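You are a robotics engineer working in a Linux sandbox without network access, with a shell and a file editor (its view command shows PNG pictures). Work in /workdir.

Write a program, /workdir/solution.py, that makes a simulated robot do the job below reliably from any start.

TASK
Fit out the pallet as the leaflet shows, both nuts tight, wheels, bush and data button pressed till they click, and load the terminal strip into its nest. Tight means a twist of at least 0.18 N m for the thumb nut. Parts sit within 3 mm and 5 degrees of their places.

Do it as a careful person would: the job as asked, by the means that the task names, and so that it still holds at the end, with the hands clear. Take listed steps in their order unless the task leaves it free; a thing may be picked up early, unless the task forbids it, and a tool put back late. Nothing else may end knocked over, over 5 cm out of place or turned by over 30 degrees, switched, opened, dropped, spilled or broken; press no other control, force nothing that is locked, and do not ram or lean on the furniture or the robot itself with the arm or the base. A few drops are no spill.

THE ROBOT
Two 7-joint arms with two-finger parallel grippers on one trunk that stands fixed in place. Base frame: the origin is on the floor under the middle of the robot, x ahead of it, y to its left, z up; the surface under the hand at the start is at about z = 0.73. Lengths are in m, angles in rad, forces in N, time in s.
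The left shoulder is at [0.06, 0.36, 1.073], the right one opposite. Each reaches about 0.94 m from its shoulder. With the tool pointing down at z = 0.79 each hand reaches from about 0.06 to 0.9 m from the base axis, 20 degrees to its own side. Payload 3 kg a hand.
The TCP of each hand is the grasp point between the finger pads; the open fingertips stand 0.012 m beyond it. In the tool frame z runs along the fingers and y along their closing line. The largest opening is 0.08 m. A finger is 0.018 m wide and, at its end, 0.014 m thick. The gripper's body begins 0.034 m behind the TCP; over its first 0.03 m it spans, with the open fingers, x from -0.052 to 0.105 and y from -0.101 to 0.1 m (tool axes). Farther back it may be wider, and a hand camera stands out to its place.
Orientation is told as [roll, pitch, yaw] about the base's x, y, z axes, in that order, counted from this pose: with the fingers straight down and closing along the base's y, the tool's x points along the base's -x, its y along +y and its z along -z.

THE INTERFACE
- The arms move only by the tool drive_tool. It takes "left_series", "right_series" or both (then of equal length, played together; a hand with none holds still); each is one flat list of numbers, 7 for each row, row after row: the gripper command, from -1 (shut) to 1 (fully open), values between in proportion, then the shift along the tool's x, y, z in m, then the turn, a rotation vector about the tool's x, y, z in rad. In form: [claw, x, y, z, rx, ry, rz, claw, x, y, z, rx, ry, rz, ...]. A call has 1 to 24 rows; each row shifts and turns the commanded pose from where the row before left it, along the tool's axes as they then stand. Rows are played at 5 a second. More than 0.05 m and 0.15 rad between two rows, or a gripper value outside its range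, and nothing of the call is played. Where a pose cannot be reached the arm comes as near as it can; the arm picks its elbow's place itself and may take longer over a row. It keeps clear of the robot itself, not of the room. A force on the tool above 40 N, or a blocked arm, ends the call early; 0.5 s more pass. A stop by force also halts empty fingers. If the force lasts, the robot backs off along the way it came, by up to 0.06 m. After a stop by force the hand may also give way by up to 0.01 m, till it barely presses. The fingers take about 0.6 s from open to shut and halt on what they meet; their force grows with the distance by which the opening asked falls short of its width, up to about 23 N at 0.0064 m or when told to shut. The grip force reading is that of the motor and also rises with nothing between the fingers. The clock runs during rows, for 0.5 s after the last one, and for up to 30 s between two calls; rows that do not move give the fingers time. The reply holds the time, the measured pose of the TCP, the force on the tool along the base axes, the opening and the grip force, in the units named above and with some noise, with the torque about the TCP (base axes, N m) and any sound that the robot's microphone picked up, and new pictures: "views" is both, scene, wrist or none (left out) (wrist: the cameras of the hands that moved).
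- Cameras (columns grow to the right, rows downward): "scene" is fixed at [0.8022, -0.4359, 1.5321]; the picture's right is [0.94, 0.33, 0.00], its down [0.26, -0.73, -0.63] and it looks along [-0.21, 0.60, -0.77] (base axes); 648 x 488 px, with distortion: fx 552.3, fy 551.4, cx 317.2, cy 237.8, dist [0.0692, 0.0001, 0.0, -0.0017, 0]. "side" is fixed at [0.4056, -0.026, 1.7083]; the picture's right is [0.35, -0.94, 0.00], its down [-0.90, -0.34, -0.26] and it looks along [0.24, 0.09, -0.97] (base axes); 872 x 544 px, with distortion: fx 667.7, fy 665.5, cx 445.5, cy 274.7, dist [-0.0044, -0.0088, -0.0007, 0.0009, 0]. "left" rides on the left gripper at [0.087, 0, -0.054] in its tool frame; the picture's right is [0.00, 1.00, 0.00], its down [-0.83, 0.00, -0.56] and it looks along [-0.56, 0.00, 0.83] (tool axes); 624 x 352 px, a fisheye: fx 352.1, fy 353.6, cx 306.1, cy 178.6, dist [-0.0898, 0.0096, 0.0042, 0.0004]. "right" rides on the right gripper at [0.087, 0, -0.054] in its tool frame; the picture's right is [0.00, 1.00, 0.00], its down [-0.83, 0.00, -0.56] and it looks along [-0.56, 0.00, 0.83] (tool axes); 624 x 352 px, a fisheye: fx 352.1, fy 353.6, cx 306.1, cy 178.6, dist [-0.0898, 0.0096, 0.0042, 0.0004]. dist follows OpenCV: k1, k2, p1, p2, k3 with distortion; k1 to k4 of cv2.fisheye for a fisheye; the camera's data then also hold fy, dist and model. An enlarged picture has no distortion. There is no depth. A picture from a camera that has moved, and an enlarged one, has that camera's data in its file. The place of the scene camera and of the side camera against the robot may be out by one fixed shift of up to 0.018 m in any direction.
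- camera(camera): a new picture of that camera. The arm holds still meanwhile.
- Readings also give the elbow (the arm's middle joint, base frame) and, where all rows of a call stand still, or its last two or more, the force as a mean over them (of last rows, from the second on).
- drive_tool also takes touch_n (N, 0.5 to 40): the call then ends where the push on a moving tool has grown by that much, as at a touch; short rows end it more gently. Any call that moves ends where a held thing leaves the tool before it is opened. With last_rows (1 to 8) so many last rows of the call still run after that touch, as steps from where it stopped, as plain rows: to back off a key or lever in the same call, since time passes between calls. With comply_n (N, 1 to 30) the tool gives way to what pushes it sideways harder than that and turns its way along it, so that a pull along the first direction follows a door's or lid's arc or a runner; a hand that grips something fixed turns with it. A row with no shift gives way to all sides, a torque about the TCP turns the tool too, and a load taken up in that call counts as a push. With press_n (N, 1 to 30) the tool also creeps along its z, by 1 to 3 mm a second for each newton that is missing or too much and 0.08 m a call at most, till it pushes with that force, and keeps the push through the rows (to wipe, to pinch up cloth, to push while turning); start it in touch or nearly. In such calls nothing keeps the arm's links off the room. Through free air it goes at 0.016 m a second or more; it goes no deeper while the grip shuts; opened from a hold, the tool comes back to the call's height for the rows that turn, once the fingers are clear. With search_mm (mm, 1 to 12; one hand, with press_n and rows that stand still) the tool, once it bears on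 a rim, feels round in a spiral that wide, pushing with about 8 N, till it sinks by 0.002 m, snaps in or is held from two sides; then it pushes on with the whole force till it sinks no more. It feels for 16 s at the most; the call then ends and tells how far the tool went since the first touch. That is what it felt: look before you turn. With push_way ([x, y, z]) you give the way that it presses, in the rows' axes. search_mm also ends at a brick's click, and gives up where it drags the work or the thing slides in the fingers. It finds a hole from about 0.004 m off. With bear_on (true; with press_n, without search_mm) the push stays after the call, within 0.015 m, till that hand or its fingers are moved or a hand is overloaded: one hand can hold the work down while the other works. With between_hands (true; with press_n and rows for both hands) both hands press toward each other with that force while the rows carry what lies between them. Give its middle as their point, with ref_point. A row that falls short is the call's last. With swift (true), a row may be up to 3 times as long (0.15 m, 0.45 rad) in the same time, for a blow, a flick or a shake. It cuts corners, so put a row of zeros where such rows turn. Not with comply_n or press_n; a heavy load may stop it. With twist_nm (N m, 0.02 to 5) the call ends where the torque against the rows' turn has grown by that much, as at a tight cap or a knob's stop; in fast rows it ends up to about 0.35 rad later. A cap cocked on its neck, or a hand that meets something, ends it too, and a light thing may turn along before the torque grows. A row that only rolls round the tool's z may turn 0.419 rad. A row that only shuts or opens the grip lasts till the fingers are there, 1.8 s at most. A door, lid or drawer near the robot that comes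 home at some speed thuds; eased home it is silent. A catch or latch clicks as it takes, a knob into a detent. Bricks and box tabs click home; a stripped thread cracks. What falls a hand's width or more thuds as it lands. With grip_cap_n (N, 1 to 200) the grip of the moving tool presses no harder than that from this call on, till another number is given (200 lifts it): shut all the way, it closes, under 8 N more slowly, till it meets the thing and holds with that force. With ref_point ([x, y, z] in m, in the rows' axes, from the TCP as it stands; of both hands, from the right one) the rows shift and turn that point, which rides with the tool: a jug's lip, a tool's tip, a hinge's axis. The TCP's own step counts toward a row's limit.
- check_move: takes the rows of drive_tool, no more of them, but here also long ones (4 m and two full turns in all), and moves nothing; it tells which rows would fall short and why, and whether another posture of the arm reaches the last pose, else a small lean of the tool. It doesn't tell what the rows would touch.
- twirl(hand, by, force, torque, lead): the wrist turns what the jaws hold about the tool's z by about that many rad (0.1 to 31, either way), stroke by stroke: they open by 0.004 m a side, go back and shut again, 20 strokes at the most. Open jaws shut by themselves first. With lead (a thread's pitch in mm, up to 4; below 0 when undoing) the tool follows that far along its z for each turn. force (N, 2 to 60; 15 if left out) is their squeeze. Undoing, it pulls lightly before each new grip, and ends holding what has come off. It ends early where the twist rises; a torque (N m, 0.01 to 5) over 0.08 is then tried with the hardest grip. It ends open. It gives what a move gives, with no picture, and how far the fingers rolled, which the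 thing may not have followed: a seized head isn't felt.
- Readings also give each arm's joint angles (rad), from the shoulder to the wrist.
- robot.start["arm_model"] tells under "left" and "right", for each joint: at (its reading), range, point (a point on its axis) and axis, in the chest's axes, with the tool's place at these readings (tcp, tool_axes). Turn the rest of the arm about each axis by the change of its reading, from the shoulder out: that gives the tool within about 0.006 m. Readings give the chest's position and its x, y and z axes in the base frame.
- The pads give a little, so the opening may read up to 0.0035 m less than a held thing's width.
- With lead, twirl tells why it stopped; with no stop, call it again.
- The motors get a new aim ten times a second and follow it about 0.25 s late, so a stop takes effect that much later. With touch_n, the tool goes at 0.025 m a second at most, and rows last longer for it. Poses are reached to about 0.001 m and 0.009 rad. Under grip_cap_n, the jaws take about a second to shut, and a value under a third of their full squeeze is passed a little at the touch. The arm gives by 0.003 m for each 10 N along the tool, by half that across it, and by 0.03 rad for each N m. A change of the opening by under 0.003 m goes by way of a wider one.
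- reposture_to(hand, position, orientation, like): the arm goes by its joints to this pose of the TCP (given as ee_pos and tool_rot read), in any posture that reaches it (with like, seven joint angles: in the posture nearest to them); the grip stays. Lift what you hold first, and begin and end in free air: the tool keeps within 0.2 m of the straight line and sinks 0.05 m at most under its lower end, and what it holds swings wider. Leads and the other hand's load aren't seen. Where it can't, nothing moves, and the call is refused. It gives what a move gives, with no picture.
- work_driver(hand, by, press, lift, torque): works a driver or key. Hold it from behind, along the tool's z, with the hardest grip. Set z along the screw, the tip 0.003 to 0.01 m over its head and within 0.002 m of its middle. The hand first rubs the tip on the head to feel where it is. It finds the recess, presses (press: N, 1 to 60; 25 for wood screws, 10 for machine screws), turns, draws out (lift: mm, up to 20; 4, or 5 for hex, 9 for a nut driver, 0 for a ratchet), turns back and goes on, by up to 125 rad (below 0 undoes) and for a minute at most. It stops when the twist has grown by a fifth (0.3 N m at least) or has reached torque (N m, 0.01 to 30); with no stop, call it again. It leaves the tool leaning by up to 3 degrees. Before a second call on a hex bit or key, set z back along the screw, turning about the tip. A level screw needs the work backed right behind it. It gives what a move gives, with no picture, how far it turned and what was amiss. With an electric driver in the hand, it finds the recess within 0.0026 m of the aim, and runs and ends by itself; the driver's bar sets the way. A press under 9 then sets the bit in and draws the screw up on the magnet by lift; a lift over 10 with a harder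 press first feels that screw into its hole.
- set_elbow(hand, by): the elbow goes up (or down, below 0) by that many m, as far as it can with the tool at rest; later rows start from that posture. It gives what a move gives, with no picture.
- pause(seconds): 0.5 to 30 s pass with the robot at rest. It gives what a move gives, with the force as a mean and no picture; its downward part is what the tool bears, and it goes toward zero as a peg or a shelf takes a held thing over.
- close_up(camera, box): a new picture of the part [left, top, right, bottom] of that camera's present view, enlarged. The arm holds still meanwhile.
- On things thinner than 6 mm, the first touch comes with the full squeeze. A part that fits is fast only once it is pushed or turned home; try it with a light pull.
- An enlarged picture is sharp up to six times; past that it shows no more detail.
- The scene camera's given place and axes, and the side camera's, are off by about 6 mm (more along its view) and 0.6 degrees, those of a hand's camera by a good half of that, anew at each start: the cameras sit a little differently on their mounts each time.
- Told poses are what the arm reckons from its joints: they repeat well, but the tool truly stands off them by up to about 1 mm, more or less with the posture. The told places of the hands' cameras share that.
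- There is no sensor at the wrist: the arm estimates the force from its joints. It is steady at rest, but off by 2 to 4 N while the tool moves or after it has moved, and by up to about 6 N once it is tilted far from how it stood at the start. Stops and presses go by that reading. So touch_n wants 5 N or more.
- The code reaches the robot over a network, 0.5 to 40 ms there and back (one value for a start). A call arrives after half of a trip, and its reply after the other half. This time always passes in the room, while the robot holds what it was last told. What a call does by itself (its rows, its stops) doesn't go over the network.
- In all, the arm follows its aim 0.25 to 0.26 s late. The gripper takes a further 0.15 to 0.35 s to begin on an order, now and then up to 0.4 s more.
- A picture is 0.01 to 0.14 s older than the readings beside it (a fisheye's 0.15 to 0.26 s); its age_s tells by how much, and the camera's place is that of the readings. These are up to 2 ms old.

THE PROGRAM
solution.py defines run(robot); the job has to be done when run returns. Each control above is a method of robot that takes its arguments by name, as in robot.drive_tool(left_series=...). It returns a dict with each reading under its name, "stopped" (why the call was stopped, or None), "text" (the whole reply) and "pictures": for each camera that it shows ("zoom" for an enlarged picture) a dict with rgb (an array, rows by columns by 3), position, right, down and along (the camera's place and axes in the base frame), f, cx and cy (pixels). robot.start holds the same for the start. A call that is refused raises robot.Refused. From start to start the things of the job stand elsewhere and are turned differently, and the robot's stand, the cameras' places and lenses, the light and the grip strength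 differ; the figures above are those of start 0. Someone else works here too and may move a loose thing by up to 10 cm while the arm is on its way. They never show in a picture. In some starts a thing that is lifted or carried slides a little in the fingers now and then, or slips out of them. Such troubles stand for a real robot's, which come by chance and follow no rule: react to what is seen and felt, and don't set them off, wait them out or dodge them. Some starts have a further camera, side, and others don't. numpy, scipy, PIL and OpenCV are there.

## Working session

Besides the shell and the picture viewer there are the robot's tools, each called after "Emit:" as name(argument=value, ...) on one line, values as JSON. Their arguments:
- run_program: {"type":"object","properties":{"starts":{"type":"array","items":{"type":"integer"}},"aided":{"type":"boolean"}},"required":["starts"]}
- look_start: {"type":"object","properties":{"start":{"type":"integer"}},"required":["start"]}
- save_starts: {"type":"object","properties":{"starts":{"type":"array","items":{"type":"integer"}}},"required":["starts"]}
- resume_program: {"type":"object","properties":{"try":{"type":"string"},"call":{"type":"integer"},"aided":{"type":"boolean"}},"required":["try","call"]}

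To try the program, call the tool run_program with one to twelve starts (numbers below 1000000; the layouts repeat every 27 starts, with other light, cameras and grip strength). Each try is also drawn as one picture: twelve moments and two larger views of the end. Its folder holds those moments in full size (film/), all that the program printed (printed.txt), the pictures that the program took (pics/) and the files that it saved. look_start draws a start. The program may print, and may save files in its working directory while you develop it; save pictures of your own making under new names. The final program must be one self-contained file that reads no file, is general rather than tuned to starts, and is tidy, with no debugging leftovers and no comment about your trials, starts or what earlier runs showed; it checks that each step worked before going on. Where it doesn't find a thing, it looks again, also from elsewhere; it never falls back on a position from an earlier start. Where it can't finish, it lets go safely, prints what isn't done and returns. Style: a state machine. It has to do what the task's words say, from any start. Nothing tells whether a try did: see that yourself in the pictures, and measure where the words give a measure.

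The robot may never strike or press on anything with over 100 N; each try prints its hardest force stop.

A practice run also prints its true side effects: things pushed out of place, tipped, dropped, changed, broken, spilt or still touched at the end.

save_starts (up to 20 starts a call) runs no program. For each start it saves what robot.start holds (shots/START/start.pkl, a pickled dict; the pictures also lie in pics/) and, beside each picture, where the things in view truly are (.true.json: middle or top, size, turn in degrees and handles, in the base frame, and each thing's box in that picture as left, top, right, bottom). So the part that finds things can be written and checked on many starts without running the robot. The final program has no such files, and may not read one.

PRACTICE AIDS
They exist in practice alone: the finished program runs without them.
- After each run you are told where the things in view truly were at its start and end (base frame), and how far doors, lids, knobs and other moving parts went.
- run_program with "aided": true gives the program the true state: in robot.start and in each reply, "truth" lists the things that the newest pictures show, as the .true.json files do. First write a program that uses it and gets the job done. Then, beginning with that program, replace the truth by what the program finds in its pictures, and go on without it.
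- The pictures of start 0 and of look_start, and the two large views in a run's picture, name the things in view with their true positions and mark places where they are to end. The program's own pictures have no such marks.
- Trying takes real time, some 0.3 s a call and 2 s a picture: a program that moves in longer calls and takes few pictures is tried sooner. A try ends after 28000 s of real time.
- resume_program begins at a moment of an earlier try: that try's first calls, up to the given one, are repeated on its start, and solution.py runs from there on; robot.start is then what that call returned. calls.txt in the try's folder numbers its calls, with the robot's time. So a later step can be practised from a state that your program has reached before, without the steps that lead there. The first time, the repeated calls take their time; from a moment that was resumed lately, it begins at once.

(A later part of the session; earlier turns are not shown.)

```bash
cd /workdir && wc -l src/*.py && cat src/h_job.py
```

```text
   111 src/a_geometry.py
   258 src/b_shapes.py
   206 src/c_vision.py
   278 src/d_arm.py
   185 src/e_bench.py
   322 src/f_finding.py
   405 src/g_planning.py
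   632 src/h_job.py
  2397 total


# ---------------------------------------------------------------- looking round the table

# Where a hand's camera looks over the board from: its place in the board's frame.
FIRST_STATIONS = ((-0.21, 0.27, 0.36), (-0.21, 0, 0.36), (-0.21, -0.24, 0.36))
FURTHER_STATIONS = ((-0.2, -0.36, 0.27), (-0.2, -0.12, 0.27), (-0.2, 0.12, 0.27), (-0.2, 0.36, 0.27),
                    (-0.09, 0.3, 0.3), (-0.09, 0, 0.3), (-0.09, -0.3, 0.3))
SEARCH_ORDER = (NEST, STRIP, NUT, BUTTON, BUSH, WHEEL, FLAG, DOWEL)


def matched(kind, where, like):
    """Of all poses in which a part looks as it does in the first, the nearest to the second."""
    if kind.reversible and where[:3, 2] @ like[:3, 2] < 0:
        where = where @ END_OVER_END
    if kind.spins == ROUND:
        return pose(where[:3, 3], swing(like[:3, 2], where[:3, 2]) @ like[:3, :3])
    poses = spun(kind, [where])
    return poses[turn_between(poses, like).argmin()]


def misfit(kind, where, like):
    """How far, and by what angle, a part is from a pose."""
    change = difference(matched(kind, where, like), like)
    return np.linalg.norm(change[:3]), np.linalg.norm(change[3:])


def seen_standing(kind, where, view, sunk=0.3):
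    """The part that the view shows standing in a hole near that pose, give or take so many mm in height."""
    start = view.best_shift(kind.shape, where, 4 * MM)
    return Part(kind, *fit(kind.shape, start, [view], (3, 3, sunk, 1.5, 1.5, 3), (2, 1.5, 1, 0.6, 0.4), prior=where))


def look_again(arm, bench, part):
    """The part as the arm's camera now sees it near its known place."""
    def best():
        return max(guesses, key=lambda guess: guess[1])

    def consider(guess, handicap):
        guesses.append((guess[0], guess[1] - handicap))

    kind, ground = part.kind, bench.ground(other for other in bench.loose if other is not part)
    view = arm.close_up(part.pose[:3, 3], kind.radius + 12 * MM, bench.near_things(part))
    if bench.in_holder(part):
        return seen_standing(kind, levelled(part.pose), view)
    guesses = [settle(kind, part.pose, view, ground)]
    for start in [view.best_shift(kind.shape, part.pose, 6 * MM)] + ([crossed(part, view)] if part.view else []):
        consider(settle(kind, start, view, ground), 0.02)
    for start in flipped(kind, best()[0])[1:] if kind.large else ():
        consider(settle(kind, start, view, ground), 0.03)
    if best()[1] < 0.75:
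        consider(identify(kind, part.pose, view, ground, thorough=True), 0.08)
    if best()[1] < 0.5:
        spot = Plan(view, part.pose[:3, 3], (kind.radius + 0.03,) * 2, MM).best_spot(kind)
        if spot is not None:
            consider(identify(kind, spot, view, ground, thorough=True), 0.08)
    return Part(kind, *best(), view)


def search_holders(arm, bench, overview):
    for kind, where in bench.holders():
        known = any(distance(where, part.pose) < 0.01 for part in bench.loose)
        if not known and kind in bench.missing(RECOGNISED) and overview.shows(apply(where, kind.shape.skin)).all():
            found = seen_standing(kind, where, arm.close_up(where[:3, 3], kind.radius + 12 * MM, bench.near_things()))
            if found.score >= RECOGNISED:
                bench.enter(found)


def search_table(arm, bench, overview, everywhere):
    """Takes a close look at whatever has the colour and size of a part that is needed."""
    def in_range(where):
        return angle_between(overview.eye - where[:3, 3], UP) < 55 * DEG

    middle, half = (0.04, 0.22) if everywhere else (0.015, 0.185)
    plan = Plan(overview, apply(bench.board, [middle, 0.055, 6 * MM]), (half, 0.45), MM)
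    known = [part for part in bench.loose if part.score > 0.8 or bench.in_holder(part)]
    plan.cover(HOLDERS, bench.board)
    plan.cover(LEAFLET, bench.leaflet)
    for part in known + bench.fitted():
        if part.kind is not NEST or not everywhere:
            plan.taken |= plan.outline(part.kind.shape, part.pose, 3 * MM)
    misleading = apply(inverse(bench.board), plan.points)[..., 0] < -TABLE_AHEAD * MM
    misleading |= plan.outline(PALLET, bench.pallet, 3 * MM) | plan.outline(LEAFLET, bench.leaflet, 8 * MM)
    for colour in PALE:
        plan.colours[colour] &= ~misleading
    ground = bench.ground(known)
    for kind in SEARCH_ORDER:
        unsure = len(bench.open_seats(kind)) - sum(part.kind is kind for part in known)
        if not unsure or kind in (DOWEL, FLAG) and not everywhere:
            continue
        spots = itertools.islice(filter(in_range, plan.spots(kind)), unsure + 2)
        if everywhere and kind.colour in PALE and in_range(bench.pallet):
            plate = arm.close_up(bench.pallet[:3, 3], 0.11, bench.fixed_things() + placed(known))
            spots = itertools.chain(stray_spots(plate, bench.pallet), spots)
        for spot in spots:
            view = arm.close_up(spot[:3, 3], kind.radius + 12 * MM, bench.fixed_things())
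            found = Part(kind, *identify(kind, spot, view, ground, thorough=everywhere), view)
            if found.score >= (PLAIN_RECOGNISED if kind is DOWEL else RECOGNISED):
                bench.enter(found)
                plan.taken |= plan.outline(kind.shape, found.pose, 3 * MM)
                unsure -= found.score > 0.8
            if not unsure or kind.large and found.score >= RECOGNISED:
                break


def measure_pallet(arm, bench, point, load=()):
    """Takes a wide picture round the point, and refines the pallet's pose by it. Returns the view."""
    view = arm.close_up(point, 0.11, [*placed(bench.fitted()), *load])
    level = level_at(bench.pallet, PLATE_TOP)
    unmoved = fit(PALLET, level, [view], (0.4, 0.4, 0.15, 0.05, 0.05, 0.2), (2, 1.5, 1, 0.6, 0.4))
    moved = fit(PALLET, level, [view], (3, 3, 0.6, 0.1, 0.1, 1.5), (4, 2.5, 1.5, 1, 0.6, 0.4))
    where, score = moved if moved[1] > unmoved[1] + 0.1 else unmoved
    if score > 0.4:
        bench.pallet = where
    elif not load:
        raise Mishap("the pallet is not where it was")
    return view


def measure_seated(view, bench, seat, lift=0):
    """The part that the view shows in a seat, or so many mm short of it."""
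    view.screens = view.screens[:1] + bench.near_things(seat)
    start = raised(seat.on(bench.pallet), lift * MM)
    return Part(seat.kind, *fit(seat.kind.shape, start, [view], (1, 1, 1.5, 2, 2, 2), (1.5, 1, 0.6, 0.4)))


def fell_into(view, bench, seat):
    """Whether the view shows a part in a seat that was left open."""
    parts = [(measure_seated(view, bench, seat, lift), lift) for lift in ((0, 2.5, 5) if seat.kind.clicks else (0,))]
    return any(part.score > 0.65 and sits_right(Part(part.kind, raised(part.pose, -lift * MM)), bench, seat)
               for part, lift in parts)


def sits_right(part, bench, seat):
    shift, angle = misfit(part.kind, part.pose, seat.on(bench.pallet))
    return part.score > 0.45 and shift < 2.5 * MM and angle < 4.5 * DEG


def measure_held(arm, kind, held):
    """How a part sits in the fingers, in the tool's frame, given how it did; it may have swung or slid. None if unclear."""
    tool, pad = arm.pose, pose((0, 0, PAD_POINT * MM))
    view = arm.close_up((tool @ held)[:3, 3], kind.radius + 8 * MM)
    guesses = []
    for angle, slide in itertools.product(range(-36, 37, 6), (0, 2.5, 5, -2.5)):
        start = raised(tool @ pad @ pose(rotation=about_y(angle * DEG)) @ inverse(pad) @ held, -slide * MM)
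        where, score = fit(kind.shape, start, [view], (1.5, 0.4, 0.5, 1, 4, 1), (2, 1.2, 0.7, 0.4), axes=tool[:3, :3])
        guesses.append((score - abs(angle) / 400 - abs(slide) / 60, where))
    score, where = max(guesses, key=lambda guess: guess[0])
    return inverse(tool) @ matched(kind, where, tool @ held) if score > 0.4 else None


# ---------------------------------------------------------------- the state machine

class State(Enum):
    FIND_KIT = auto()
    CALIBRATE = auto()
    SURVEY = auto()
    SEARCH = auto()
    CHOOSE = auto()
    PULL_PALLET = auto()
    APPROACH = auto()
    GRASP = auto()
    CARRY = auto()
    INSERT = auto()
    SET_DOWN = auto()
    DRAG = auto()
    CHECK = auto()
    PRESS = auto()
    TIGHTEN = auto()
    INSPECT = auto()
    RECOVER = auto()
    GIVE_UP = auto()
    FINISH = auto()
    END = auto()


MOST_MISHAPS, MOST_CHOICES = 15, 100
BREAKDOWNS = (ArithmeticError, ValueError, IndexError, cv2.error)  # of a fit or a plan; they count as mishaps
NUT_RUN = 6  # mm that a nut goes down its stud till it is tight
NUT_GRIP_HEIGHT = 0.0327
NUT_OPENING = (NUT.width + 2 * RELEASE_PLAY) * MM
NUT_STEP = [0, 0, 0.1 * MM, 0, 0, math.pi / 8]
LEAST_HALF_TURNS, MOST_HALF_TURNS = 13, 18
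NUT_SQUEEZE = 28  # N; the fingers slip round a nut at 0.0115 N m for each N, so at 0.22 N m even with a weak grip


def is_held(arm, width):
    return -3.6 < arm.opening / MM - width < 1.5


def fingers_slip(arm):
    """Turns on in small steps. The fingers rise and fall over the nut's lobes only if it stands up to their twist."""
    openings = []
    for _ in range(13):
        arm.play(arm.own_rows([[0, 0, 0, 0, 0, 5 * DEG]]))
        openings.append(arm.opening)
    middle = (max(openings) + min(openings)) / 2
    sides = [opening > middle for opening in openings if abs(opening - middle) > 0.08 * MM]
    return np.count_nonzero(np.diff(sides)) >= 3


class Job:
    """Each state is a method of the same name that does its step, checks it and returns the next state."""

    def __init__(self, robot):
        self.robot = robot
        self.readings = dict(robot.start, clicks=0)
        self.arms = [Arm(robot, hand, self.readings) for hand in HANDS]
        self.bench = Bench()
        self.planner = Planner(self.arms, self.bench)
        self.calibrated = self.approved = False
        self.move = None  # the move under way
        self.held = None  # its part's pose in the tool's frame, while it is held
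        self.tries = 0    # of the present step
        self.choices = 0  # of a move, so far
        self.mishaps = []

    def run(self):
        state = State.FIND_KIT
        while state is not State.END:
            try:
                state = getattr(self, state.name.lower())()
            except (Mishap, self.robot.Refused, *BREAKDOWNS) as trouble:
                print(f"{state.name}: {trouble}")
                self.mishaps.append(state)
                spare = MOST_MISHAPS + 2 - len(self.mishaps)
                state = State.RECOVER if spare > 0 else State.GIVE_UP if spare == 0 else State.END
        undone = [seat.kind.name for seat in self.bench.seats if not seat.done] or ["the last check"]
        print("The pallet is fitted out." if self.approved else "Not done: " + ", ".join(undone))

    def fly(self, arm, goal, load=None):
        """Brings a hand over all things to the goal and to rest."""
        arm.follow(route(arm, goal, self.bench.terrain(), load), self.bench.wall)

    def park(self, arm):
        if distance(arm.aim, arm.home) > 0.02:
            self.fly(arm, arm.home)

    def travel(self, arm, goal, load=None):
        """Brings one hand to the goal, with the other one out of its way."""
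        for other in self.arms:
            if other is not arm:
                self.park(other)
        self.fly(arm, goal, load)

    def look_from(self, eye, side):
        """Puts the camera of the hand on that side at a place. Returns the arm and what it sees."""
        arm = self.arms[0 if side >= 0 else 1]
        arm.set_opening(0.08)
        self.travel(arm, pose(eye - TOOL_DOWN @ arm.mount[:3, 3], TOOL_DOWN))
        return arm, arm.overview()

    def look_at_pallet(self, arm, turn_by):
        middle = self.bench.pallet[:3, 3]
        viewpoint = self.planner.viewpoint(arm, middle, 0.24, turn_by)
        if viewpoint is None:
            raise Mishap(f"the {arm.hand} hand has no view of the pallet")
        arm.set_opening(0.08)
        self.travel(arm, viewpoint)
        return middle

    def close_looks(self):
        """Takes a camera round the pallet, if anything has been carried that may have fallen on it, then over the table."""
        for turn_by, arm in itertools.product((0, -1, 1), self.arms) if self.move else ():
            self.look_at_pallet(arm, turn_by)
            yield arm, arm.overview()
        for station in FURTHER_STATIONS:
            yield self.look_from(apply(self.bench.board, station), station[1])

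    def find_kit(self):
        for eye in np.array([(0.5, 0.085, 1.14), (0.56, 0.085, 1.2), (0.5, -0.12, 1.2), (0.5, 0.28, 1.2)]):
            _, view = self.look_from(eye, eye[1])
            board = find_board(view)
            pallet = None if board is None else find_pallet(view, board)
            if pallet is not None:
                self.bench.board, self.bench.pallet, self.bench.leaflet = board, pallet, find_leaflet(view, board)
                return State.INSPECT if self.calibrated else State.CALIBRATE
        raise Mishap("the kit's board and the pallet are not to be seen")

    def calibrate(self):
        for arm in reversed(self.arms):
            views = [arm.close_up(self.look_at_pallet(arm, turn_by), 0.11) for turn_by in (0, -1, 1)]
            start, _ = fit_level(PALLET, level_at(self.bench.pallet, PLATE_TOP), views[0], (10, 3), (12, 8, 5, 3))
            correction, pallet = calibrate(views, PALLET, start)
            if agreement(PALLET, pallet, views) < 0.5:
                raise Mishap(f"the {arm.hand} camera's pictures of the pallet do not agree")
            arm.correction, self.bench.pallet = correction, pallet
        self.calibrated = True
        return State.SURVEY

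    def survey(self):
        bench = self.bench
        bench.loose = []
        for count, station in enumerate(FIRST_STATIONS, 1):
            arm, view = self.look_from(apply(bench.board, station), station[1])
            board = fit_level(BOARD, bench.board, view, (5, 0.5), (8, 5, 3, 2))[0]
            bench.board = nudged(bench.board, difference(board, bench.board) / count)
            bench.leaflet = fit_level(LEAFLET, bench.leaflet, view, (4, 0.5), (8, 5, 3))[0]
            search_holders(arm, bench, view)
            search_table(arm, bench, view, everywhere=False)
        return State.SEARCH if bench.missing(RECOGNISED) else State.CHOOSE

    def search(self):
        """Looks from close by, and for parts that lie in any way, till all that is needed has been seen clearly."""
        bench = self.bench
        for arm, view in self.close_looks():
            search_holders(arm, bench, view)
            search_table(arm, bench, view, everywhere=True)
            if not bench.missing(RECOGNISED):
                break
        if bench.missing():
            raise Mishap("not found: " + ", ".join(kind.name for kind in bench.missing()))
        return State.CHOOSE

    def choose(self):
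        bench, planner = self.bench, self.planner
< truncated lines 327-331 >
...     return State.TIGHTEN if bench.unfinished().kind is NUT else State.PRESS
        if not any(other.filled for other in bench.seats) and planner.pallet_pull(0.016):
            lane = [(PALLET, shifted(bench.pallet, [-planner.pallet_pull(0.024), 0, 0]))]
            in_lane = [part for part in bench.loose
                       if Terrain(lane).under(apply(part.pose, part.kind.shape.skin), 12).max() > BOARD_TOP]
            if not in_lane:
                return State.PULL_PALLET
            moves = (planner.fetching(part, None, lane) or planner.freeing(part) for part in in_lane)
        else:
            pairs = planner.pairing(bench.parts(seat.kind), bench.open_seats(seat.kind))
            moves = (planner.fetching(part, seat) or planner.freeing(part) for part, seat in pairs)
        move = next(filter(None, moves), None)
        if move is None:
            bench.suspects += bench.parts(seat.kind)
            raise Mishap(f"there is no way to go on with the {seat.kind.name}")
        self.move = move
        self.choices += 1
        if self.choices > MOST_CHOICES:
            return State.FINISH
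        return State.DRAG if isinstance(move, Drag) else State.APPROACH

    def pull_pallet(self):
        """Both hands lift the pallet by its front posts and bring it within easy reach."""
        bench, pull = self.bench, self.planner.pallet_pull(0.024)
        grips = [self.planner.post_grip(arm) for arm in self.arms]
        if any(grip is None for grip in grips):
            raise Mishap("the pallet's posts are out of reach")
        self.park(self.arms[1])
        for arm, grip in zip(self.arms, grips):
            arm.set_opening(0.024)
            self.fly(arm, raised(grip, 0.03))
            if arm.feel_to(grip, 9):
                raise Mishap("a finger met something beside the pallet's post")
        for arm in self.arms:
            arm.work_fingers(0)
            if not 4 * MM < arm.opening < 10 * MM:
                raise Mishap("a hand missed the pallet's post")
        for shift, step in ((5 * MM * UP, 2 * MM), ([-pull, 0, 0], 5 * MM), (-5 * MM * UP, 2 * MM)):
            move_together(self.arms, shift, step)
        bench.pallet = shifted(bench.pallet, [-pull, 0, 0])
        for arm in self.arms:
            arm.work_fingers(0.018)
        move_together(self.arms, 0.05 * UP, 0.02)
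        measure_pallet(self.arms[0], bench, self.look_at_pallet(self.arms[0], 0))
        return State.CHOOSE

    def approach(self):
        move = self.move
        arm, part = move.arm, move.part
        arm.set_opening((move.grip.width + 2 * move.play) * MM)
        self.travel(arm, raised(move.pick @ pose((0, 0, -0.025)), 0.025))
        seen = look_again(arm, self.bench, part)
        if seen.score < 0.45:
            self.bench.suspects.append(part)
            raise Mishap(f"the {part.kind.name} is not where it was")
        shift, angle = misfit(part.kind, seen.pose, part.pose)
        move.pick = matched(part.kind, seen.pose, part.pose) @ inverse(part.pose) @ move.pick
        part.pose, part.view = seen.pose, seen.view
        if shift < 2.5 * MM and angle < 6 * DEG:
            return State.GRASP
        self.tries += 1
        if self.tries > 3:
            self.bench.suspects.append(part)
            raise Mishap(f"the looks at the {part.kind.name} do not agree")
        return State.CHOOSE

    def grasp(self):
        move = self.move
        arm, kind = move.arm, move.part.kind
        self.tries = self.readings["clicks"] = 0
        arm.move(raised(move.pick, 0.022), settle=2)
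        if arm.feel_to(move.pick, 9):
            self.planner.failed.append(move.pick)
            raise Mishap(f"a finger met something beside the {kind.name}")
        arm.work_fingers(0)
        if not is_held(arm, move.grip.width):
            raise Mishap(f"the fingers missed the {kind.name}")
        self.bench.loose.remove(move.part)
        self.bench.suspects = []
        self.held = shifted(inverse(move.grip.tool), (inverse(arm.pose) @ move.pick)[:3, 3] * [1, 0, 1])
        arm.move(raised(arm.aim, 0.016), step=0.004)
        return State.CARRY

    def carry(self):
        """Brings the part over its target, and sees how the two lie to each other."""
        move, bench = self.move, self.bench
        arm, kind = move.arm, move.part.kind
        skin = apply(self.held, kind.shape.skin)
        self.travel(arm, raised(move.target, (kind.travel + 12) * MM) @ inverse(self.held), skin)
        if not is_held(arm, move.grip.width):
            raise Mishap(f"the {kind.name} slipped out of the fingers")
        held = measure_held(arm, kind, self.held)
        if held is None and move.seat:
            raise Mishap(f"the {kind.name} has shifted in the fingers")
        self.held = self.held if held is None else held
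        if not move.seat:
            return State.SET_DOWN
        load = [(kind.shape, arm.pose @ self.held)]
        view = measure_pallet(arm, bench, move.target[:3, 3], load)
        target = move.seat.on(bench.pallet)
        if kind is STRIP:
            seat = next(seat for seat in bench.seats if seat.kind is NEST)
            view.screens = view.screens[:1] + load + placed(bench.fitted(seat))
            nest, _ = fit(NEST.shape, seat.on(bench.pallet), [view], (0.7, 0.7, 0.2, 0.1, 0.1, 0.7), (1.2, 0.8, 0.5, 0.4))
            target = nest @ inverse(seat.on(bench.pallet)) @ target
        move.target = matched(kind, target, arm.pose @ self.held)
        goal = move.target @ inverse(self.held)
        if turn_between(goal[None], arm.aim)[0] > 7 * DEG and not self.planner.allows(arm, goal, move.grip.width):
            raise Mishap(f"the {kind.name} has swung too far in the fingers")
        return State.INSERT

    def insert(self):
        move = self.move
        arm, kind = move.arm, move.part.kind
        goal = move.target @ inverse(self.held)

        def short():
            return (arm.pose[2, 3] - goal[2, 3]) / MM

        def home():
            return self.readings["clicks"] > 0 if kind.clicks else short() < 2

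        def stuck():
            return short() < 0.55 * kind.travel and not home()

        arm.move(raised(goal, (kind.travel + 4) * MM), settle=2)
        arm.push_down(goal[2, 3], 6)
        if not home() and not stuck():
            arm.feel_for_hole()
        for force in (12, 20) if kind.clicks else (12,):
            if stuck():
                arm.push_down(goal[2, 3], force)
        if stuck() and not kind.clicks:
            arm.feel_for_hole()
        if home() or stuck() and kind.clicks:
            return self.leave_in_seat()
        arm.move(raised(arm.aim, (kind.travel + 5) * MM), step=0.005)
        self.tries += 1
        if self.tries > 2:
            self.planner.failed.append(move.target @ move.grip.tool)
            raise Mishap(f"the {kind.name} does not go home")
        return State.CARRY

    def leave_in_seat(self):
        seat = self.move.seat
        seat.fill(self.readings["clicks"] > 0)
        self.tries = 0
        self.let_go()
        return State.PRESS if seat.kind.clicks and not seat.done else State.CHECK

    def let_go(self):
        arm = self.move.arm
        arm.work_fingers((self.move.grip.width + 2 * RELEASE_PLAY) * MM)
        self.held = None
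        arm.move(raised(arm.aim, 0.015), raised(arm.aim, 0.045), step=0.012, settle=3)

    def set_down(self):
        move = self.move
        arm, kind = move.arm, move.part.kind
        goal = matched(kind, move.target, arm.pose @ self.held) @ inverse(self.held)
        arm.move(raised(goal, 0.015))
        arm.push_down(goal[2, 3], 6)
        if self.bench.in_holder(Part(kind, move.target)) and arm.pose[2, 3] > goal[2, 3] + 3 * MM:
            arm.feel_for_hole()
        self.let_go()
        part = Part(kind, righted(kind, levelled(move.target)))
        self.bench.loose.append(part)
        seen = look_again(arm, self.bench, part)
        if seen.score < 0.45:
            raise Mishap(f"the {kind.name} did not stay where it was put")
        part.pose, part.view = seen.pose, seen.view
        return State.CHOOSE

    def drag(self):
        """Slides a part that no grip gets at, bit by bit, and stops where it catches on something."""
        arm, start, shift = self.move.arm, self.move.start, self.move.shift
        arm.set_opening(0)
        self.travel(arm, raised(start, 0.02))
        self.planner.failed.append(start)
        if not arm.push_down(start[2, 3] - 6 * MM, 6):
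            raise Mishap(f"the fingertips did not meet the {self.move.part.kind.name}")
        count = math.ceil(np.linalg.norm(shift) / (7 * MM))
        for _ in range(count):
            arm.play(arm.rows_to(shifted(arm.aim, shift / count), 2.5 * MM), press_n=7, push_way=arm.downward)
            if abs(arm.force @ unit(shift)) > 14:
                break
        arm.move(raised(arm.aim, 0.02), raised(arm.aim, 0.06), step=0.012, settle=2)
        return State.INSPECT

    def check(self):
        bench, seat = self.bench, self.move.seat
        view = measure_pallet(self.move.arm, bench, seat.on(bench.pallet)[:3, 3])
        if not sits_right(measure_seated(view, bench, seat), bench, seat):
            raise Mishap(f"the {seat.kind.name} does not show in its seat")
        return State.CHOOSE

    def press(self):
        """Presses with the fingertips on a part that is in its seat but has not clicked."""
        seat = self.bench.unfinished()
        arm, goal = self.planner.pressing(seat)
        arm.set_opening(PRESS_OPENING * MM)
        self.travel(arm, raised(goal, 0.015))
        self.readings["clicks"] = 0
        for force in (12, 22):
            if not self.readings["clicks"]:
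                arm.push_down(goal[2, 3], force)
        down = arm.pose[2, 3] < goal[2, 3] + 1.5 * MM
        arm.move(raised(goal, 0.04), step=0.012)
        seat.efforts += 1
        if not self.readings["clicks"] and not (down and seat.efforts > 1):
            raise Mishap(f"the {seat.kind.name} does not click")
        seat.done = True
        return State.CHOOSE

    def tighten(self):
        bench, seat = self.bench, self.bench.unfinished()
        point = apply(bench.pallet, [*np.array(seat.at) * MM, NUT_GRIP_HEIGHT])
        arm = min(self.arms, key=lambda arm: np.linalg.norm(arm.shoulder - point))
        rotation = tool_rotation(arm.bearing(point) + arm.side * np.mean(arm.roll_range) + math.pi / 2)
        arm.set_opening(NUT_OPENING)
        self.travel(arm, raised(pose(point, rotation), 0.035))
        measure_pallet(arm, bench, point)
        start = pose(apply(bench.pallet, [*np.array(seat.at) * MM, NUT_GRIP_HEIGHT]), rotation)
        arm.move(raised(start, 0.02), settle=2)
        if arm.feel_to(start, 9):
            raise Mishap("a finger met something beside the thumb nut")
        slipped = any(self.half_turn(arm, start, seat) for _ in range(MOST_HALF_TURNS))
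        arm.move(raised(start, 0.015), raised(start, 0.04), step=0.012, settle=3)
        nut = measure_seated(measure_pallet(arm, bench, point), bench, seat)
        if not sits_right(nut, bench, seat) or not slipped and nut.pose[2, 3] > seat.on(bench.pallet)[2, 3] + 0.4 * MM:
            raise Mishap("the thumb nut is not down on the nest")
        seat.done = True
        return State.CHOOSE

    @staticmethod
    def half_turn(arm, start, seat):
        """Grips the nut, turns it, lets go and turns back. Returns whether it has proved tight."""
        seat.efforts += 1
        testing = seat.efforts >= LEAST_HALF_TURNS
        arm.set_opening(0)
        arm.play(arm.still(1) + arm.own_rows([NUT_STEP] * (5 if testing else 8)), grip_cap_n=NUT_SQUEEZE)
        seat.height = NUT.seated - NUT_RUN * min(seat.efforts / LEAST_HALF_TURNS, 1)
        gripped = is_held(arm, NUT.width)
        tight = gripped and testing and fingers_slip(arm)
        arm.set_opening(NUT_OPENING)
        arm.play(arm.still(1) + arm.rows_back(start))
        if not gripped:
            raise Mishap("the thumb nut is not in the fingers")
        return tight

    def inspect(self):
        """Looks the pallet over from several sides: the seat last worked on or, at the end, every seat.
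        One that is empty from all sides is opened again, and an open one that its part has fallen into is filled."""
        bench = self.bench
        finished = all(seat.done for seat in bench.seats)
        last = self.move and self.move.seat
        doubtful = [seat for seat in bench.seats if seat.filled and (finished or seat is last or not seat.done)]
        for arm, turn_by in itertools.product(self.arms, (0, -1, 1)):
            view = measure_pallet(arm, bench, self.look_at_pallet(arm, turn_by))
            doubtful = [seat for seat in doubtful if not sits_right(measure_seated(view, bench, seat), bench, seat)]
            if not doubtful:
                break
        for seat in bench.open_seats(self.move and self.move.part.kind):
            if fell_into(view, bench, seat):
                seat.fill(clicked=False)
        for seat in doubtful:
            seat.filled, seat.done, seat.height = False, False, seat.kind.seated
        self.approved = all(seat.done for seat in bench.seats)
        return State.FINISH if self.approved else State.SURVEY

    def recover(self):
        """Puts down what is still held, gets the hands clear, and takes stock."""
        self.planner.doubt += 0.5
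        self.tries = 0
        if self.held is not None and self.move.seat and self.readings["clicks"]:
            return self.leave_in_seat()
        if self.held is not None and is_held(self.move.arm, self.move.grip.width):
            return self.put_aside()
        self.held = None
        for arm in self.arms:
            if arm.pose[2, 3] < PLATE_TOP + 0.06:
                arm.work_fingers(max(arm.opening + 6 * MM, (arm.claw + 1) * 0.04))
                arm.move(raised(arm.aim, 0.05), step=0.012, settle=2)
        if self.approved or len(self.mishaps) >= MOST_MISHAPS:
            return State.FINISH
        return State.INSPECT if self.calibrated and self.mishaps[-1] is not State.INSPECT else State.FIND_KIT

    def put_aside(self):
        move, terrain = self.move, self.bench.terrain()
        for spots in self.planner.stopovers(move.part, ()):
            cost, target = self.planner.placing(move.arm, move.part.kind, move.grip, terrain, spots, move.arm.aim)
            if np.isfinite(cost):
                break
        else:
            target = move.pick @ inverse(move.grip.tool)
        move.target, move.seat = target, None
        return State.CARRY

    def give_up(self):
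        """Lowers what is still held onto whatever is under it, and lets go only once it rests there."""
        if self.held is not None and self.move.arm.push_down(TABLE_TOP + 0.01, 6):
            self.let_go()
        return State.FINISH

    def finish(self):
        for arm in self.arms:
            self.park(arm)
        return State.END


def run(robot):
    Job(robot).run()
```

```bash
cd /workdir && sed -n 322,334p src/h_job.py; cat src/f_finding.py
```

```text
        if not any(other.filled for other in bench.seats) and planner.pallet_pull(0.016):
            lane = [(PALLET, shifted(bench.pallet, [-planner.pallet_pull(0.024), 0, 0]))]
            in_lane = [part for part in bench.loose
                       if Terrain(lane).under(apply(part.pose, part.kind.shape.skin), 12).max() > BOARD_TOP]
            if not in_lane:
                return State.PULL_PALLET
            moves = (planner.fetching(part, None, lane) or planner.freeing(part) for part in in_lane)
        else:
            pairs = planner.pairing(bench.parts(seat.kind), bench.open_seats(seat.kind))
            moves = (planner.fetching(part, seat) or planner.freeing(part) for part, seat in pairs)
        move = next(filter(None, moves), None)
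        if move is None:
            bench.suspects += bench.parts(seat.kind)


# ---------------------------------------------------------------- finding things

# Log brightness, log red/green and log blue/green, each less that of the kit's green board.
PALETTE = {"board": (0, 0, 0), "table": (0.25, 0.15, 0.13), "grey": (0.45, 0.26, 0.05),
           "black": (-0.6, 0.18, 0.25), "yellow": (0.1, 0.44, -0.55), "orange": (0.1, 0.8, -0.3),
           "red": (0, 0.9, 0.12), "blue": (0.1, -0.03, 0.36)}
BOARD_TONE = np.float32([4.45, -0.25, -0.03])
PALE = ("grey", "white")
RECOGNISED, PLAIN_RECOGNISED = 0.55, 0.65  # the latter for a part that is little more than two lines


def colours_of(tone):
    """For each name of the palette, where that is the nearest colour."""
    apart = [(((tone - np.float32(entry)) * np.float32([0.22, 1, 1])) ** 2).sum(-1) for entry in PALETTE.values()]
    nearest = np.argmin(apart, 0)
    return {name: nearest == index for index, name in enumerate(PALETTE)}


def largest_patch(mask):
    """Its cells."""
    count, labels, stats, _ = cv2.connectedComponentsWithStats(mask)
    return np.argwhere(labels == 1 + (stats[1:, cv2.CC_STAT_AREA].argmax() if count > 1 else 0))


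class Plan:
    """A picture redrawn on a level as seen from straight above, and sorted into colours."""

    def __init__(self, view, middle, half, cell, board_tone=None):
        self.view, self.cell = view, cell
        self.corner = middle - np.array([*half, 0])
        counts = (2 * np.array(half) / cell).astype(int)
        self.points = self.point(np.stack(np.indices(counts), -1))
        pixels = view.project(self.points.reshape(-1, 3)).reshape(*counts, 2).astype(np.float32)
        self.shown = ((pixels > 1) & (pixels < view.size - 2)).all(-1)
        self.open = self.shown.copy()
        for shape, where in view.screens:
            self.cover(shape, where, 10 * MM)
        red, green, blue = cv2.split(cv2.remap(view.log, pixels, None, cv2.INTER_LINEAR))
        tone = np.stack([(red + green + blue) / 3, red - green, blue - green], -1)
        if board_tone is None:
            on_board = colours_of(tone - BOARD_TONE)["board"] & self.open
            board_tone = np.median(tone[on_board], 0) if on_board.sum() > 2000 else BOARD_TONE
        self.board_tone = board_tone
        self.colours = colours_of(tone - board_tone)
        light = np.clip((tone[..., 0] - board_tone[0]) * self.open * 100 + 100, 0, 255).astype(np.uint8)
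        around = cv2.medianBlur(light, 2 * round(30 * MM / cell) + 1)
        self.colours["white"] = self.colours["grey"] & (light > around.astype(int) + 12)
        self.taken = np.zeros_like(self.open)  # by known parts, on which only a large one can lie

    def point(self, cells):
        return self.corner + np.concatenate([cells, np.zeros_like(cells[..., :1])], -1) * self.cell

    def disc(self, radius):
        return cv2.getStructuringElement(cv2.MORPH_ELLIPSE, (2 * round(radius / self.cell) + 1,) * 2)

    def outline(self, shape, where, margin=0.0):
        """Where a thing appears on the plan."""
        mask, eye = np.zeros(self.points.shape[:2], np.uint8), self.view.eye
        for hull in shape.hulls():
            rays = unit(apply(where, hull) - eye)
            points = eye + rays * (self.corner[2] - eye[2]) / np.minimum(rays[:, 2:], -0.05)
            cells = ((points - self.corner)[:, 1::-1] / self.cell).round().astype(np.int32)
            cv2.fillConvexPoly(mask, cv2.convexHull(cells), 1)
        return cv2.dilate(mask, self.disc(margin)) > 0

    def cover(self, shape, where, margin=3 * MM):
        """Leaves a known thing out of all further search."""
        self.open &= ~self.outline(shape, where, margin)

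    def smoothed(self, mask, gaps, specks):
        """The mask without gaps and specks of those radii."""
        mask = cv2.morphologyEx(mask.astype(np.uint8), cv2.MORPH_CLOSE, self.disc(gaps))
        return cv2.morphologyEx(mask, cv2.MORPH_OPEN, self.disc(specks))

    def rectangle(self, mask):
        """The level pose, long side along y, and the size of the largest patch."""
        cells = largest_patch(mask)
        if not len(cells):
            return None, np.zeros(2)
        middle, size, angle = cv2.minAreaRect(cells.astype(np.float32))
        yaw = wrap(2 * (angle + 90 * (size[0] > size[1])) * DEG) / 2
        return pose(self.point(np.array(middle)), about_z(yaw)), np.sort(size) * self.cell

    def best_spot(self, kind):
        """The level pose where the plan looks most like that kind of part, or None."""
        mask = (self.colours[kind.colour] & self.open & (kind.large | ~self.taken)).astype(np.uint8)
        if kind.spins == ROUND:
            radius = kind.width * MM / 2
            inner, outer, hole = self.disc(0.8 * radius), self.disc(1.5 * radius), self.disc(0.4 * radius)
            inner, rim, hole = (np.pad(part, (len(outer) - len(part)) // 2) for part in (inner, self.disc(1.15 * radius), hole))
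            kernel = (inner - hole) / (inner - hole).sum() - (outer - rim) / (outer - rim).sum() * 0.8
            share = cv2.GaussianBlur(cv2.filter2D(mask.astype(np.float32), -1, kernel), (0, 0), 1.5 * MM / self.cell)
            return pose(self.points.reshape(-1, 3)[share.argmax()]) if share.max() > 0.42 else None
        return self.rectangle(self.smoothed(mask, 4 * MM, max(kind.width, 10) * MM / 3))[0]

    def spots(self, kind):
        """Such poses, one after the other."""
        for _ in range(20):
            spot = self.best_spot(kind)
            if spot is None:
                return
            yield spot
            self.colours[kind.colour] &= ~self.outline(kind.shape, spot, 2 * MM)


def stray_spots(view, pallet):
    """Places where the plate shows edges that belong to nothing known; a pale part on it stands out by no more."""
    def widened(mask, by):
        return cv2.dilate(mask.astype(np.uint8), cv2.getStructuringElement(cv2.MORPH_ELLIPSE, (2 * by + 1,) * 2)) > 0

    half = np.array(PLATE_HALF)
    cells = np.stack(np.indices(2 * half + 1), -1)
    points = apply(pallet, np.concatenate([cells - half, np.ones_like(cells[..., :1])], -1) * MM)
    hidden = ~view.shows(points.reshape(-1, 3)).reshape(cells.shape[:2])
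    rims = np.zeros_like(hidden)
    rims[tuple((PALLET.edges[PALLET.edges[:, 0, 2] == 0, 0, :2] / MM + half).round().astype(int).T)] = True
    pixels = view.project(points.reshape(-1, 3)).reshape(cells.shape).astype(np.float32)
    strength = cv2.remap(np.float32(view.edge_map(2).max(0)), pixels, None, cv2.INTER_LINEAR)
    stray = (strength > 0.6) & ~widened(hidden, 6) & ~widened(rims, 5)
    count, labels = cv2.connectedComponents(widened(stray, 4).astype(np.uint8))
    patches = sorted((points[stray & (labels == label)] for label in range(1, count)), key=len, reverse=True)
    return [pose((patch.min(0) + patch.max(0)) / 2) for patch in patches[:2] if len(patch) > 30]


def find_board(view):
    plan = Plan(view, np.array([0.75, 0.05, BOARD_TOP]), (0.3, 0.6), 2 * MM)
    where, size = plan.rectangle(plan.smoothed(plan.colours["board"] & plan.open, 0, 3 * MM))
    if np.abs(size - 2 * MM * np.array(BOARD_HALF)).max() > 25 * MM:
        return None
    return fit_level(BOARD, where, view, (15, 2), (12, 8, 5, 3))[0]


def find_pallet(view, board):
    """The pallet as a grey plate or, with parts on it, as the large patch that is not the board."""
    plan = Plan(view, raised(board, PLATE_THICKNESS * MM)[:3, 3], (0.2, 0.33), 2 * MM)
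    for mask in (plan.colours["grey"], ~plan.colours["board"]):
        where, size = plan.rectangle(plan.smoothed(mask & plan.open & plan.outline(BOARD_SLAB, board), 2 * MM, 20 * MM))
        if np.abs(size - 2 * MM * np.array(PLATE_HALF)).max() < 20 * MM:
            return fit_level(PALLET, where, view, (10, 4), (10, 6, 4, 2.5))[0]
    return None


def find_leaflet(view, board):
    """The leaflet behind the board: first along the board's edge by its white, then by its outline."""
    behind = board @ pose((BOARD_HALF[0] * MM + 8 * MM, 0, -BOARD_THICKNESS * MM))
    board_tone = Plan(view, board[:3, 3], (0.12, 0.3), 3 * MM).board_tone
    plan = Plan(view, apply(behind, [0.03, 0, 0.035]), (0.008, 0.4), 2 * MM, board_tone)
    votes = ((1.0 * ~(plan.colours["table"] | plan.colours["board"]) - 0.5) * plan.open).sum(0)
    best = np.convolve(votes, np.ones(LEAFLET_HALF_WIDTH + 1), "same").argmax()
    start = shifted(behind, [0, plan.points[0, best, 1] - behind[1, 3], 0])
    return fit_level(LEAFLET, start, view, (9, 1.5), (12, 8, 5, 3))[0]


def tilted(rings):
    """Rotations that tilt the z axis by each (degrees, count) in so many directions."""
    return [about_z(2 * math.pi * index / count) @ about_x(tilt * DEG) for tilt, count in rings for index in range(count)]


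def postures(kind, heading):
    """The ways that a part commonly lies. heading is its long side's turn."""
    if kind.spins == ROUND:
        return tilted(((0, 1), (20, 8), (38, 10), (56, 12), (90, 18), (180, 1)))
    if kind is FLAG:
        return [about_z(heading + yaw * DEG) @ about_y(tilt * DEG)
                for tilt, yaws in ((0, (0, 90)), (90, range(0, 180, 15))) for yaw in yaws]
    tilts = (np.eye(3), about_x(8 * DEG), about_x(-8 * DEG), about_y(15 * DEG), about_y(-15 * DEG),
             about_y(90 * DEG), about_y(180 * DEG))
    return [about_z(heading + yaw) @ tilt for tilt in tilts for yaw in (0, math.pi)]


ODD_TILTS = ((72, 16), (108, 16), (125, 12), (142, 10), (160, 8))
BLOCK_FLIPS = (np.eye(3), about_y(math.pi), about_z(math.pi), about_x(math.pi))


def flipped(kind, where):
    """The unlike poses in which a block fills the same space, beginning with that one."""
    middle = pose(kind.shape.solids[0][1])
    return [where @ middle @ pose(rotation=flip) @ inverse(middle) for flip in BLOCK_FLIPS[:4 // kind.spins]]


def outlined(kind, spot, view):
    """Poses in which a block would fill the patch of its colour near the spot; some of it may be hidden."""
    def placings(rotations):
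        wanted = normals @ view.eye - np.abs(normals @ rotations) @ half
        weights = np.ones_like(wanted)
        for _ in range(5):
            weighted = normals.T * weights[:, None]
            middles = np.linalg.solve(weighted @ normals + 0.01 * np.eye(3), weighted @ wanted[..., None] + 0.01 * spot[:3, 3:])[..., 0]
            excess = (middles @ normals.T - wanted) / MM
            stress = np.where(excess > 0, 1, 3)
            weights = stress / (1 + (excess / 2) ** 2)
        return middles, (stress * np.log1p((excess / 2) ** 2)).sum(1)

    plan = Plan(view, spot[:3, 3], (1.4 * kind.radius + 0.02,) * 2, 0.6 * MM)
    patch = plan.point(largest_patch(plan.smoothed(plan.colours[kind.colour] & plan.shown, 2 * MM, kind.width * MM / 10)))
    if not len(patch):
        return
    outward = np.array([about_z(angle * DEG)[:, 0] for angle in range(0, 360, 10)])
    normals = unit(np.cross(patch[(patch @ outward.T).argmax(0)] - view.eye, np.cross(UP, outward)))
    (_, middle, half), chance = kind.shape.solids[0], np.random.default_rng(0)
    rotations = Rotation.from_quat(chance.normal(size=(6000, 4))).as_matrix()
    costs = placings(rotations)[1]
    for _ in range(8):
        rough = rotations[costs.argmin()]
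        costs[np.abs(np.einsum("nij,ij->nj", rotations, rough)).min(1) > math.cos(20 * DEG)] = np.inf
        near = Rotation.from_rotvec(chance.normal(0, 4 * DEG, (400, 3))).as_matrix() @ rough
        middles, fine = placings(near)
        yield from flipped(kind, pose(middles[fine.argmin()], near[fine.argmin()]) @ pose(-middle))


def righted(kind, where):
    """The same pose, told with the part's z up where both ends are alike and a round part's x level."""
    if kind.reversible and where[2, 2] < 0:
        where = where @ END_OVER_END
    if kind.spins != ROUND:
        return where
    axis = where[:3, 2]
    bearing = math.atan2(axis[0], -axis[1]) if abs(axis[2]) < 0.9999 else 0.0
    return pose(where[:3, 3], about_z(bearing) @ about_x(angle_between(axis, UP)))


def levelled(where):
    """The nearest pose that has one of its axes upright."""
    axis = where[:3, np.abs(where[2, :3]).argmax()]
    return pose(where[:3, 3], swing(axis, UP * np.sign(axis[2])) @ where[:3, :3])


def is_level(where, within):
    return np.linalg.norm(difference(levelled(where), where)[3:]) < within * DEG


def lowered(points, where, view, ground, margin):
    """The poses along the line of sight at which the points lie on the ground, widened by margin."""
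    sight = (where[:3, 3] - view.eye) / (where[2, 3] - view.eye[2])
    shifts = np.outer(np.arange(TABLE_TOP, PLATE_TOP + 0.08, MM) - where[2, 3], sight)
    gaps = ground.gap(apply(where, points) + shifts[:, None], margin)
    firsts = np.flatnonzero(np.diff(gaps > 0, prepend=False) & (gaps > 0))
    return [shifted(where, shifts[first] - sight * min(gaps[first], MM)) for first in firsts] or [where]


def landings(shape, where, view, ground):
    """Where a part may lie along the line of sight: beside thin things, and on them."""
    return lowered(shape.skin, where, view, ground, -3), lowered(shape.cloud, where, view, ground, 0)


def rests(shape, where, ground):
    """Whether a part would stay so: it touches the ground on all sides of its middle."""
    points = apply(where, shape.cloud)
    gaps = points[:, 2] - ground.under(points, 2)
    touching = points[gaps < np.clip(gaps.min(), 0, 3 * MM) + 2.5 * MM] - points.mean(0)
    sides = np.array([about_z(angle * DEG)[0] for angle in range(0, 360, 20)])
    return len(touching) > 0 and (touching @ sides.T).max(0).min() > -2.5 * MM


def credible(kind, where, score, view, ground):
    """The agreement, less for a pose that is mostly hidden, would not stay, sinks into the ground,
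    or puts a part's telling side out of sight."""
    shape = kind.shape
    shown = len(view.edge_samples(shape, where)[0]) / max(len(shape.seen_edges(apply(inverse(where), view.eye))[0]), 1)
    score *= shown if kind is DOWEL else min(2 * shown, 1)
    sunk = np.clip(-ground.gap(apply(where, shape.cloud), -3) / MM - 0.7, 0, 3)
    upturned = {NEST: 0.3, STRIP: 0.15}.get(kind, 0) * (where[2, 2] < -0.5)
    return score - 0.25 * (not rests(shape, where, ground)) - sunk * (0.02 if kind.large else 0.05) - upturned


def settle(kind, where, view, ground):
    """Refines the pose of a loose part, which lies level if it nearly does. Returns it and how credible it is."""
    def refined(start, slack, tilt):
        low, high = (min(each, key=lambda landing: distance(landing, start)) for each in landings(kind.shape, start, view, ground))
        prior = low if start[2, 3] < low[2, 3] else high if start[2, 3] > high[2, 3] else start
        slack += distance(low, high) / MM / 3
        slacks = (max(slack, 3), max(slack, 3), slack, tilt, tilt, 10)
        found, score = fit(kind.shape, start if tilt > 1 else prior, [view], slacks, (1.5, 1, 0.6, 0.4), prior=prior)
        return found, credible(kind, found, score, view, ground)

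    where, score = refined(where, 1.5, 10)
    on_flat = np.ptp(ground.under(apply(where, kind.shape.skin), 2)) < 2 * MM
    if is_level(where, 25 if on_flat else 10):
        level, level_score = refined(levelled(where), 0.4, 0.1)
        if level_score > score - (0.12 if on_flat else 0.05):
            where, score = level, level_score
    return righted(kind, where), score


def crossed(part, view):
    """The pose, near the line of sight on which a part was last seen, that best fits this view too."""
    sight = unit(part.pose[:3, 3] - part.view.eye)
    guesses = (fit(part.kind.shape, shifted(part.pose, depth * MM * sight), [view, part.view], (6, 6, 6, 15, 15, 15), (3, 2, 1.2, 0.7))
               for depth in range(-24, 25, 4))
    return max(guesses, key=lambda guess: guess[1])[0]


def identify(kind, spot, view, ground, thorough):
    """How a part lies that the view shows near the spot: its pose, and how credible that is."""
    def merit(guess):
        where, score = guess
        return (score - 0.3) * math.sqrt(len(view.edge_samples(shape, where)[0])) * (1 + 0.08 * where[2, 2])

    def landed(rotations, reach):
        for rotation in rotations:
            tried = []
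            for where in itertools.chain(*landings(shape, pose(spot[:3, 3], rotation), view, ground)):
                if all(distance(where, other) > 8 * MM for other in tried):
                    tried.append(where)
                    yield view.best_shift(shape, where, reach * MM)

    def best_from(starts, slack, reaches):
        likeliest = sorted((fit(shape, start, [view], slack, reaches) for start in starts), key=merit, reverse=True)[:8]
        return max((settle(kind, where, view, ground) for where, _ in likeliest), key=merit, default=(spot, 0))

    shape, large = kind.shape, kind.large
    plain = best_from(landed(postures(kind, yaw_of(spot)), 12 if large else 9), (4, 4, 4, 8, 8, 8),
                      (3, 2, 1, 0.6) if large else (1.5, 1, 0.6))
    if plain[1] > 0.75 or not (thorough or large):
        return plain
    if kind.spins == ROUND:
        odd = best_from(landed(tilted(ODD_TILTS), 16), (6, 6, 4, 10, 10, 10), (2, 1.5, 1, 0.6))
    else:
        odd = best_from(outlined(kind, spot, view), (10, 10, 10, 10, 10, 10), (4, 2.5, 1.5, 1, 0.6))
    return odd if odd[1] > max(0.6, plain[1] + 0.1) else plain
```

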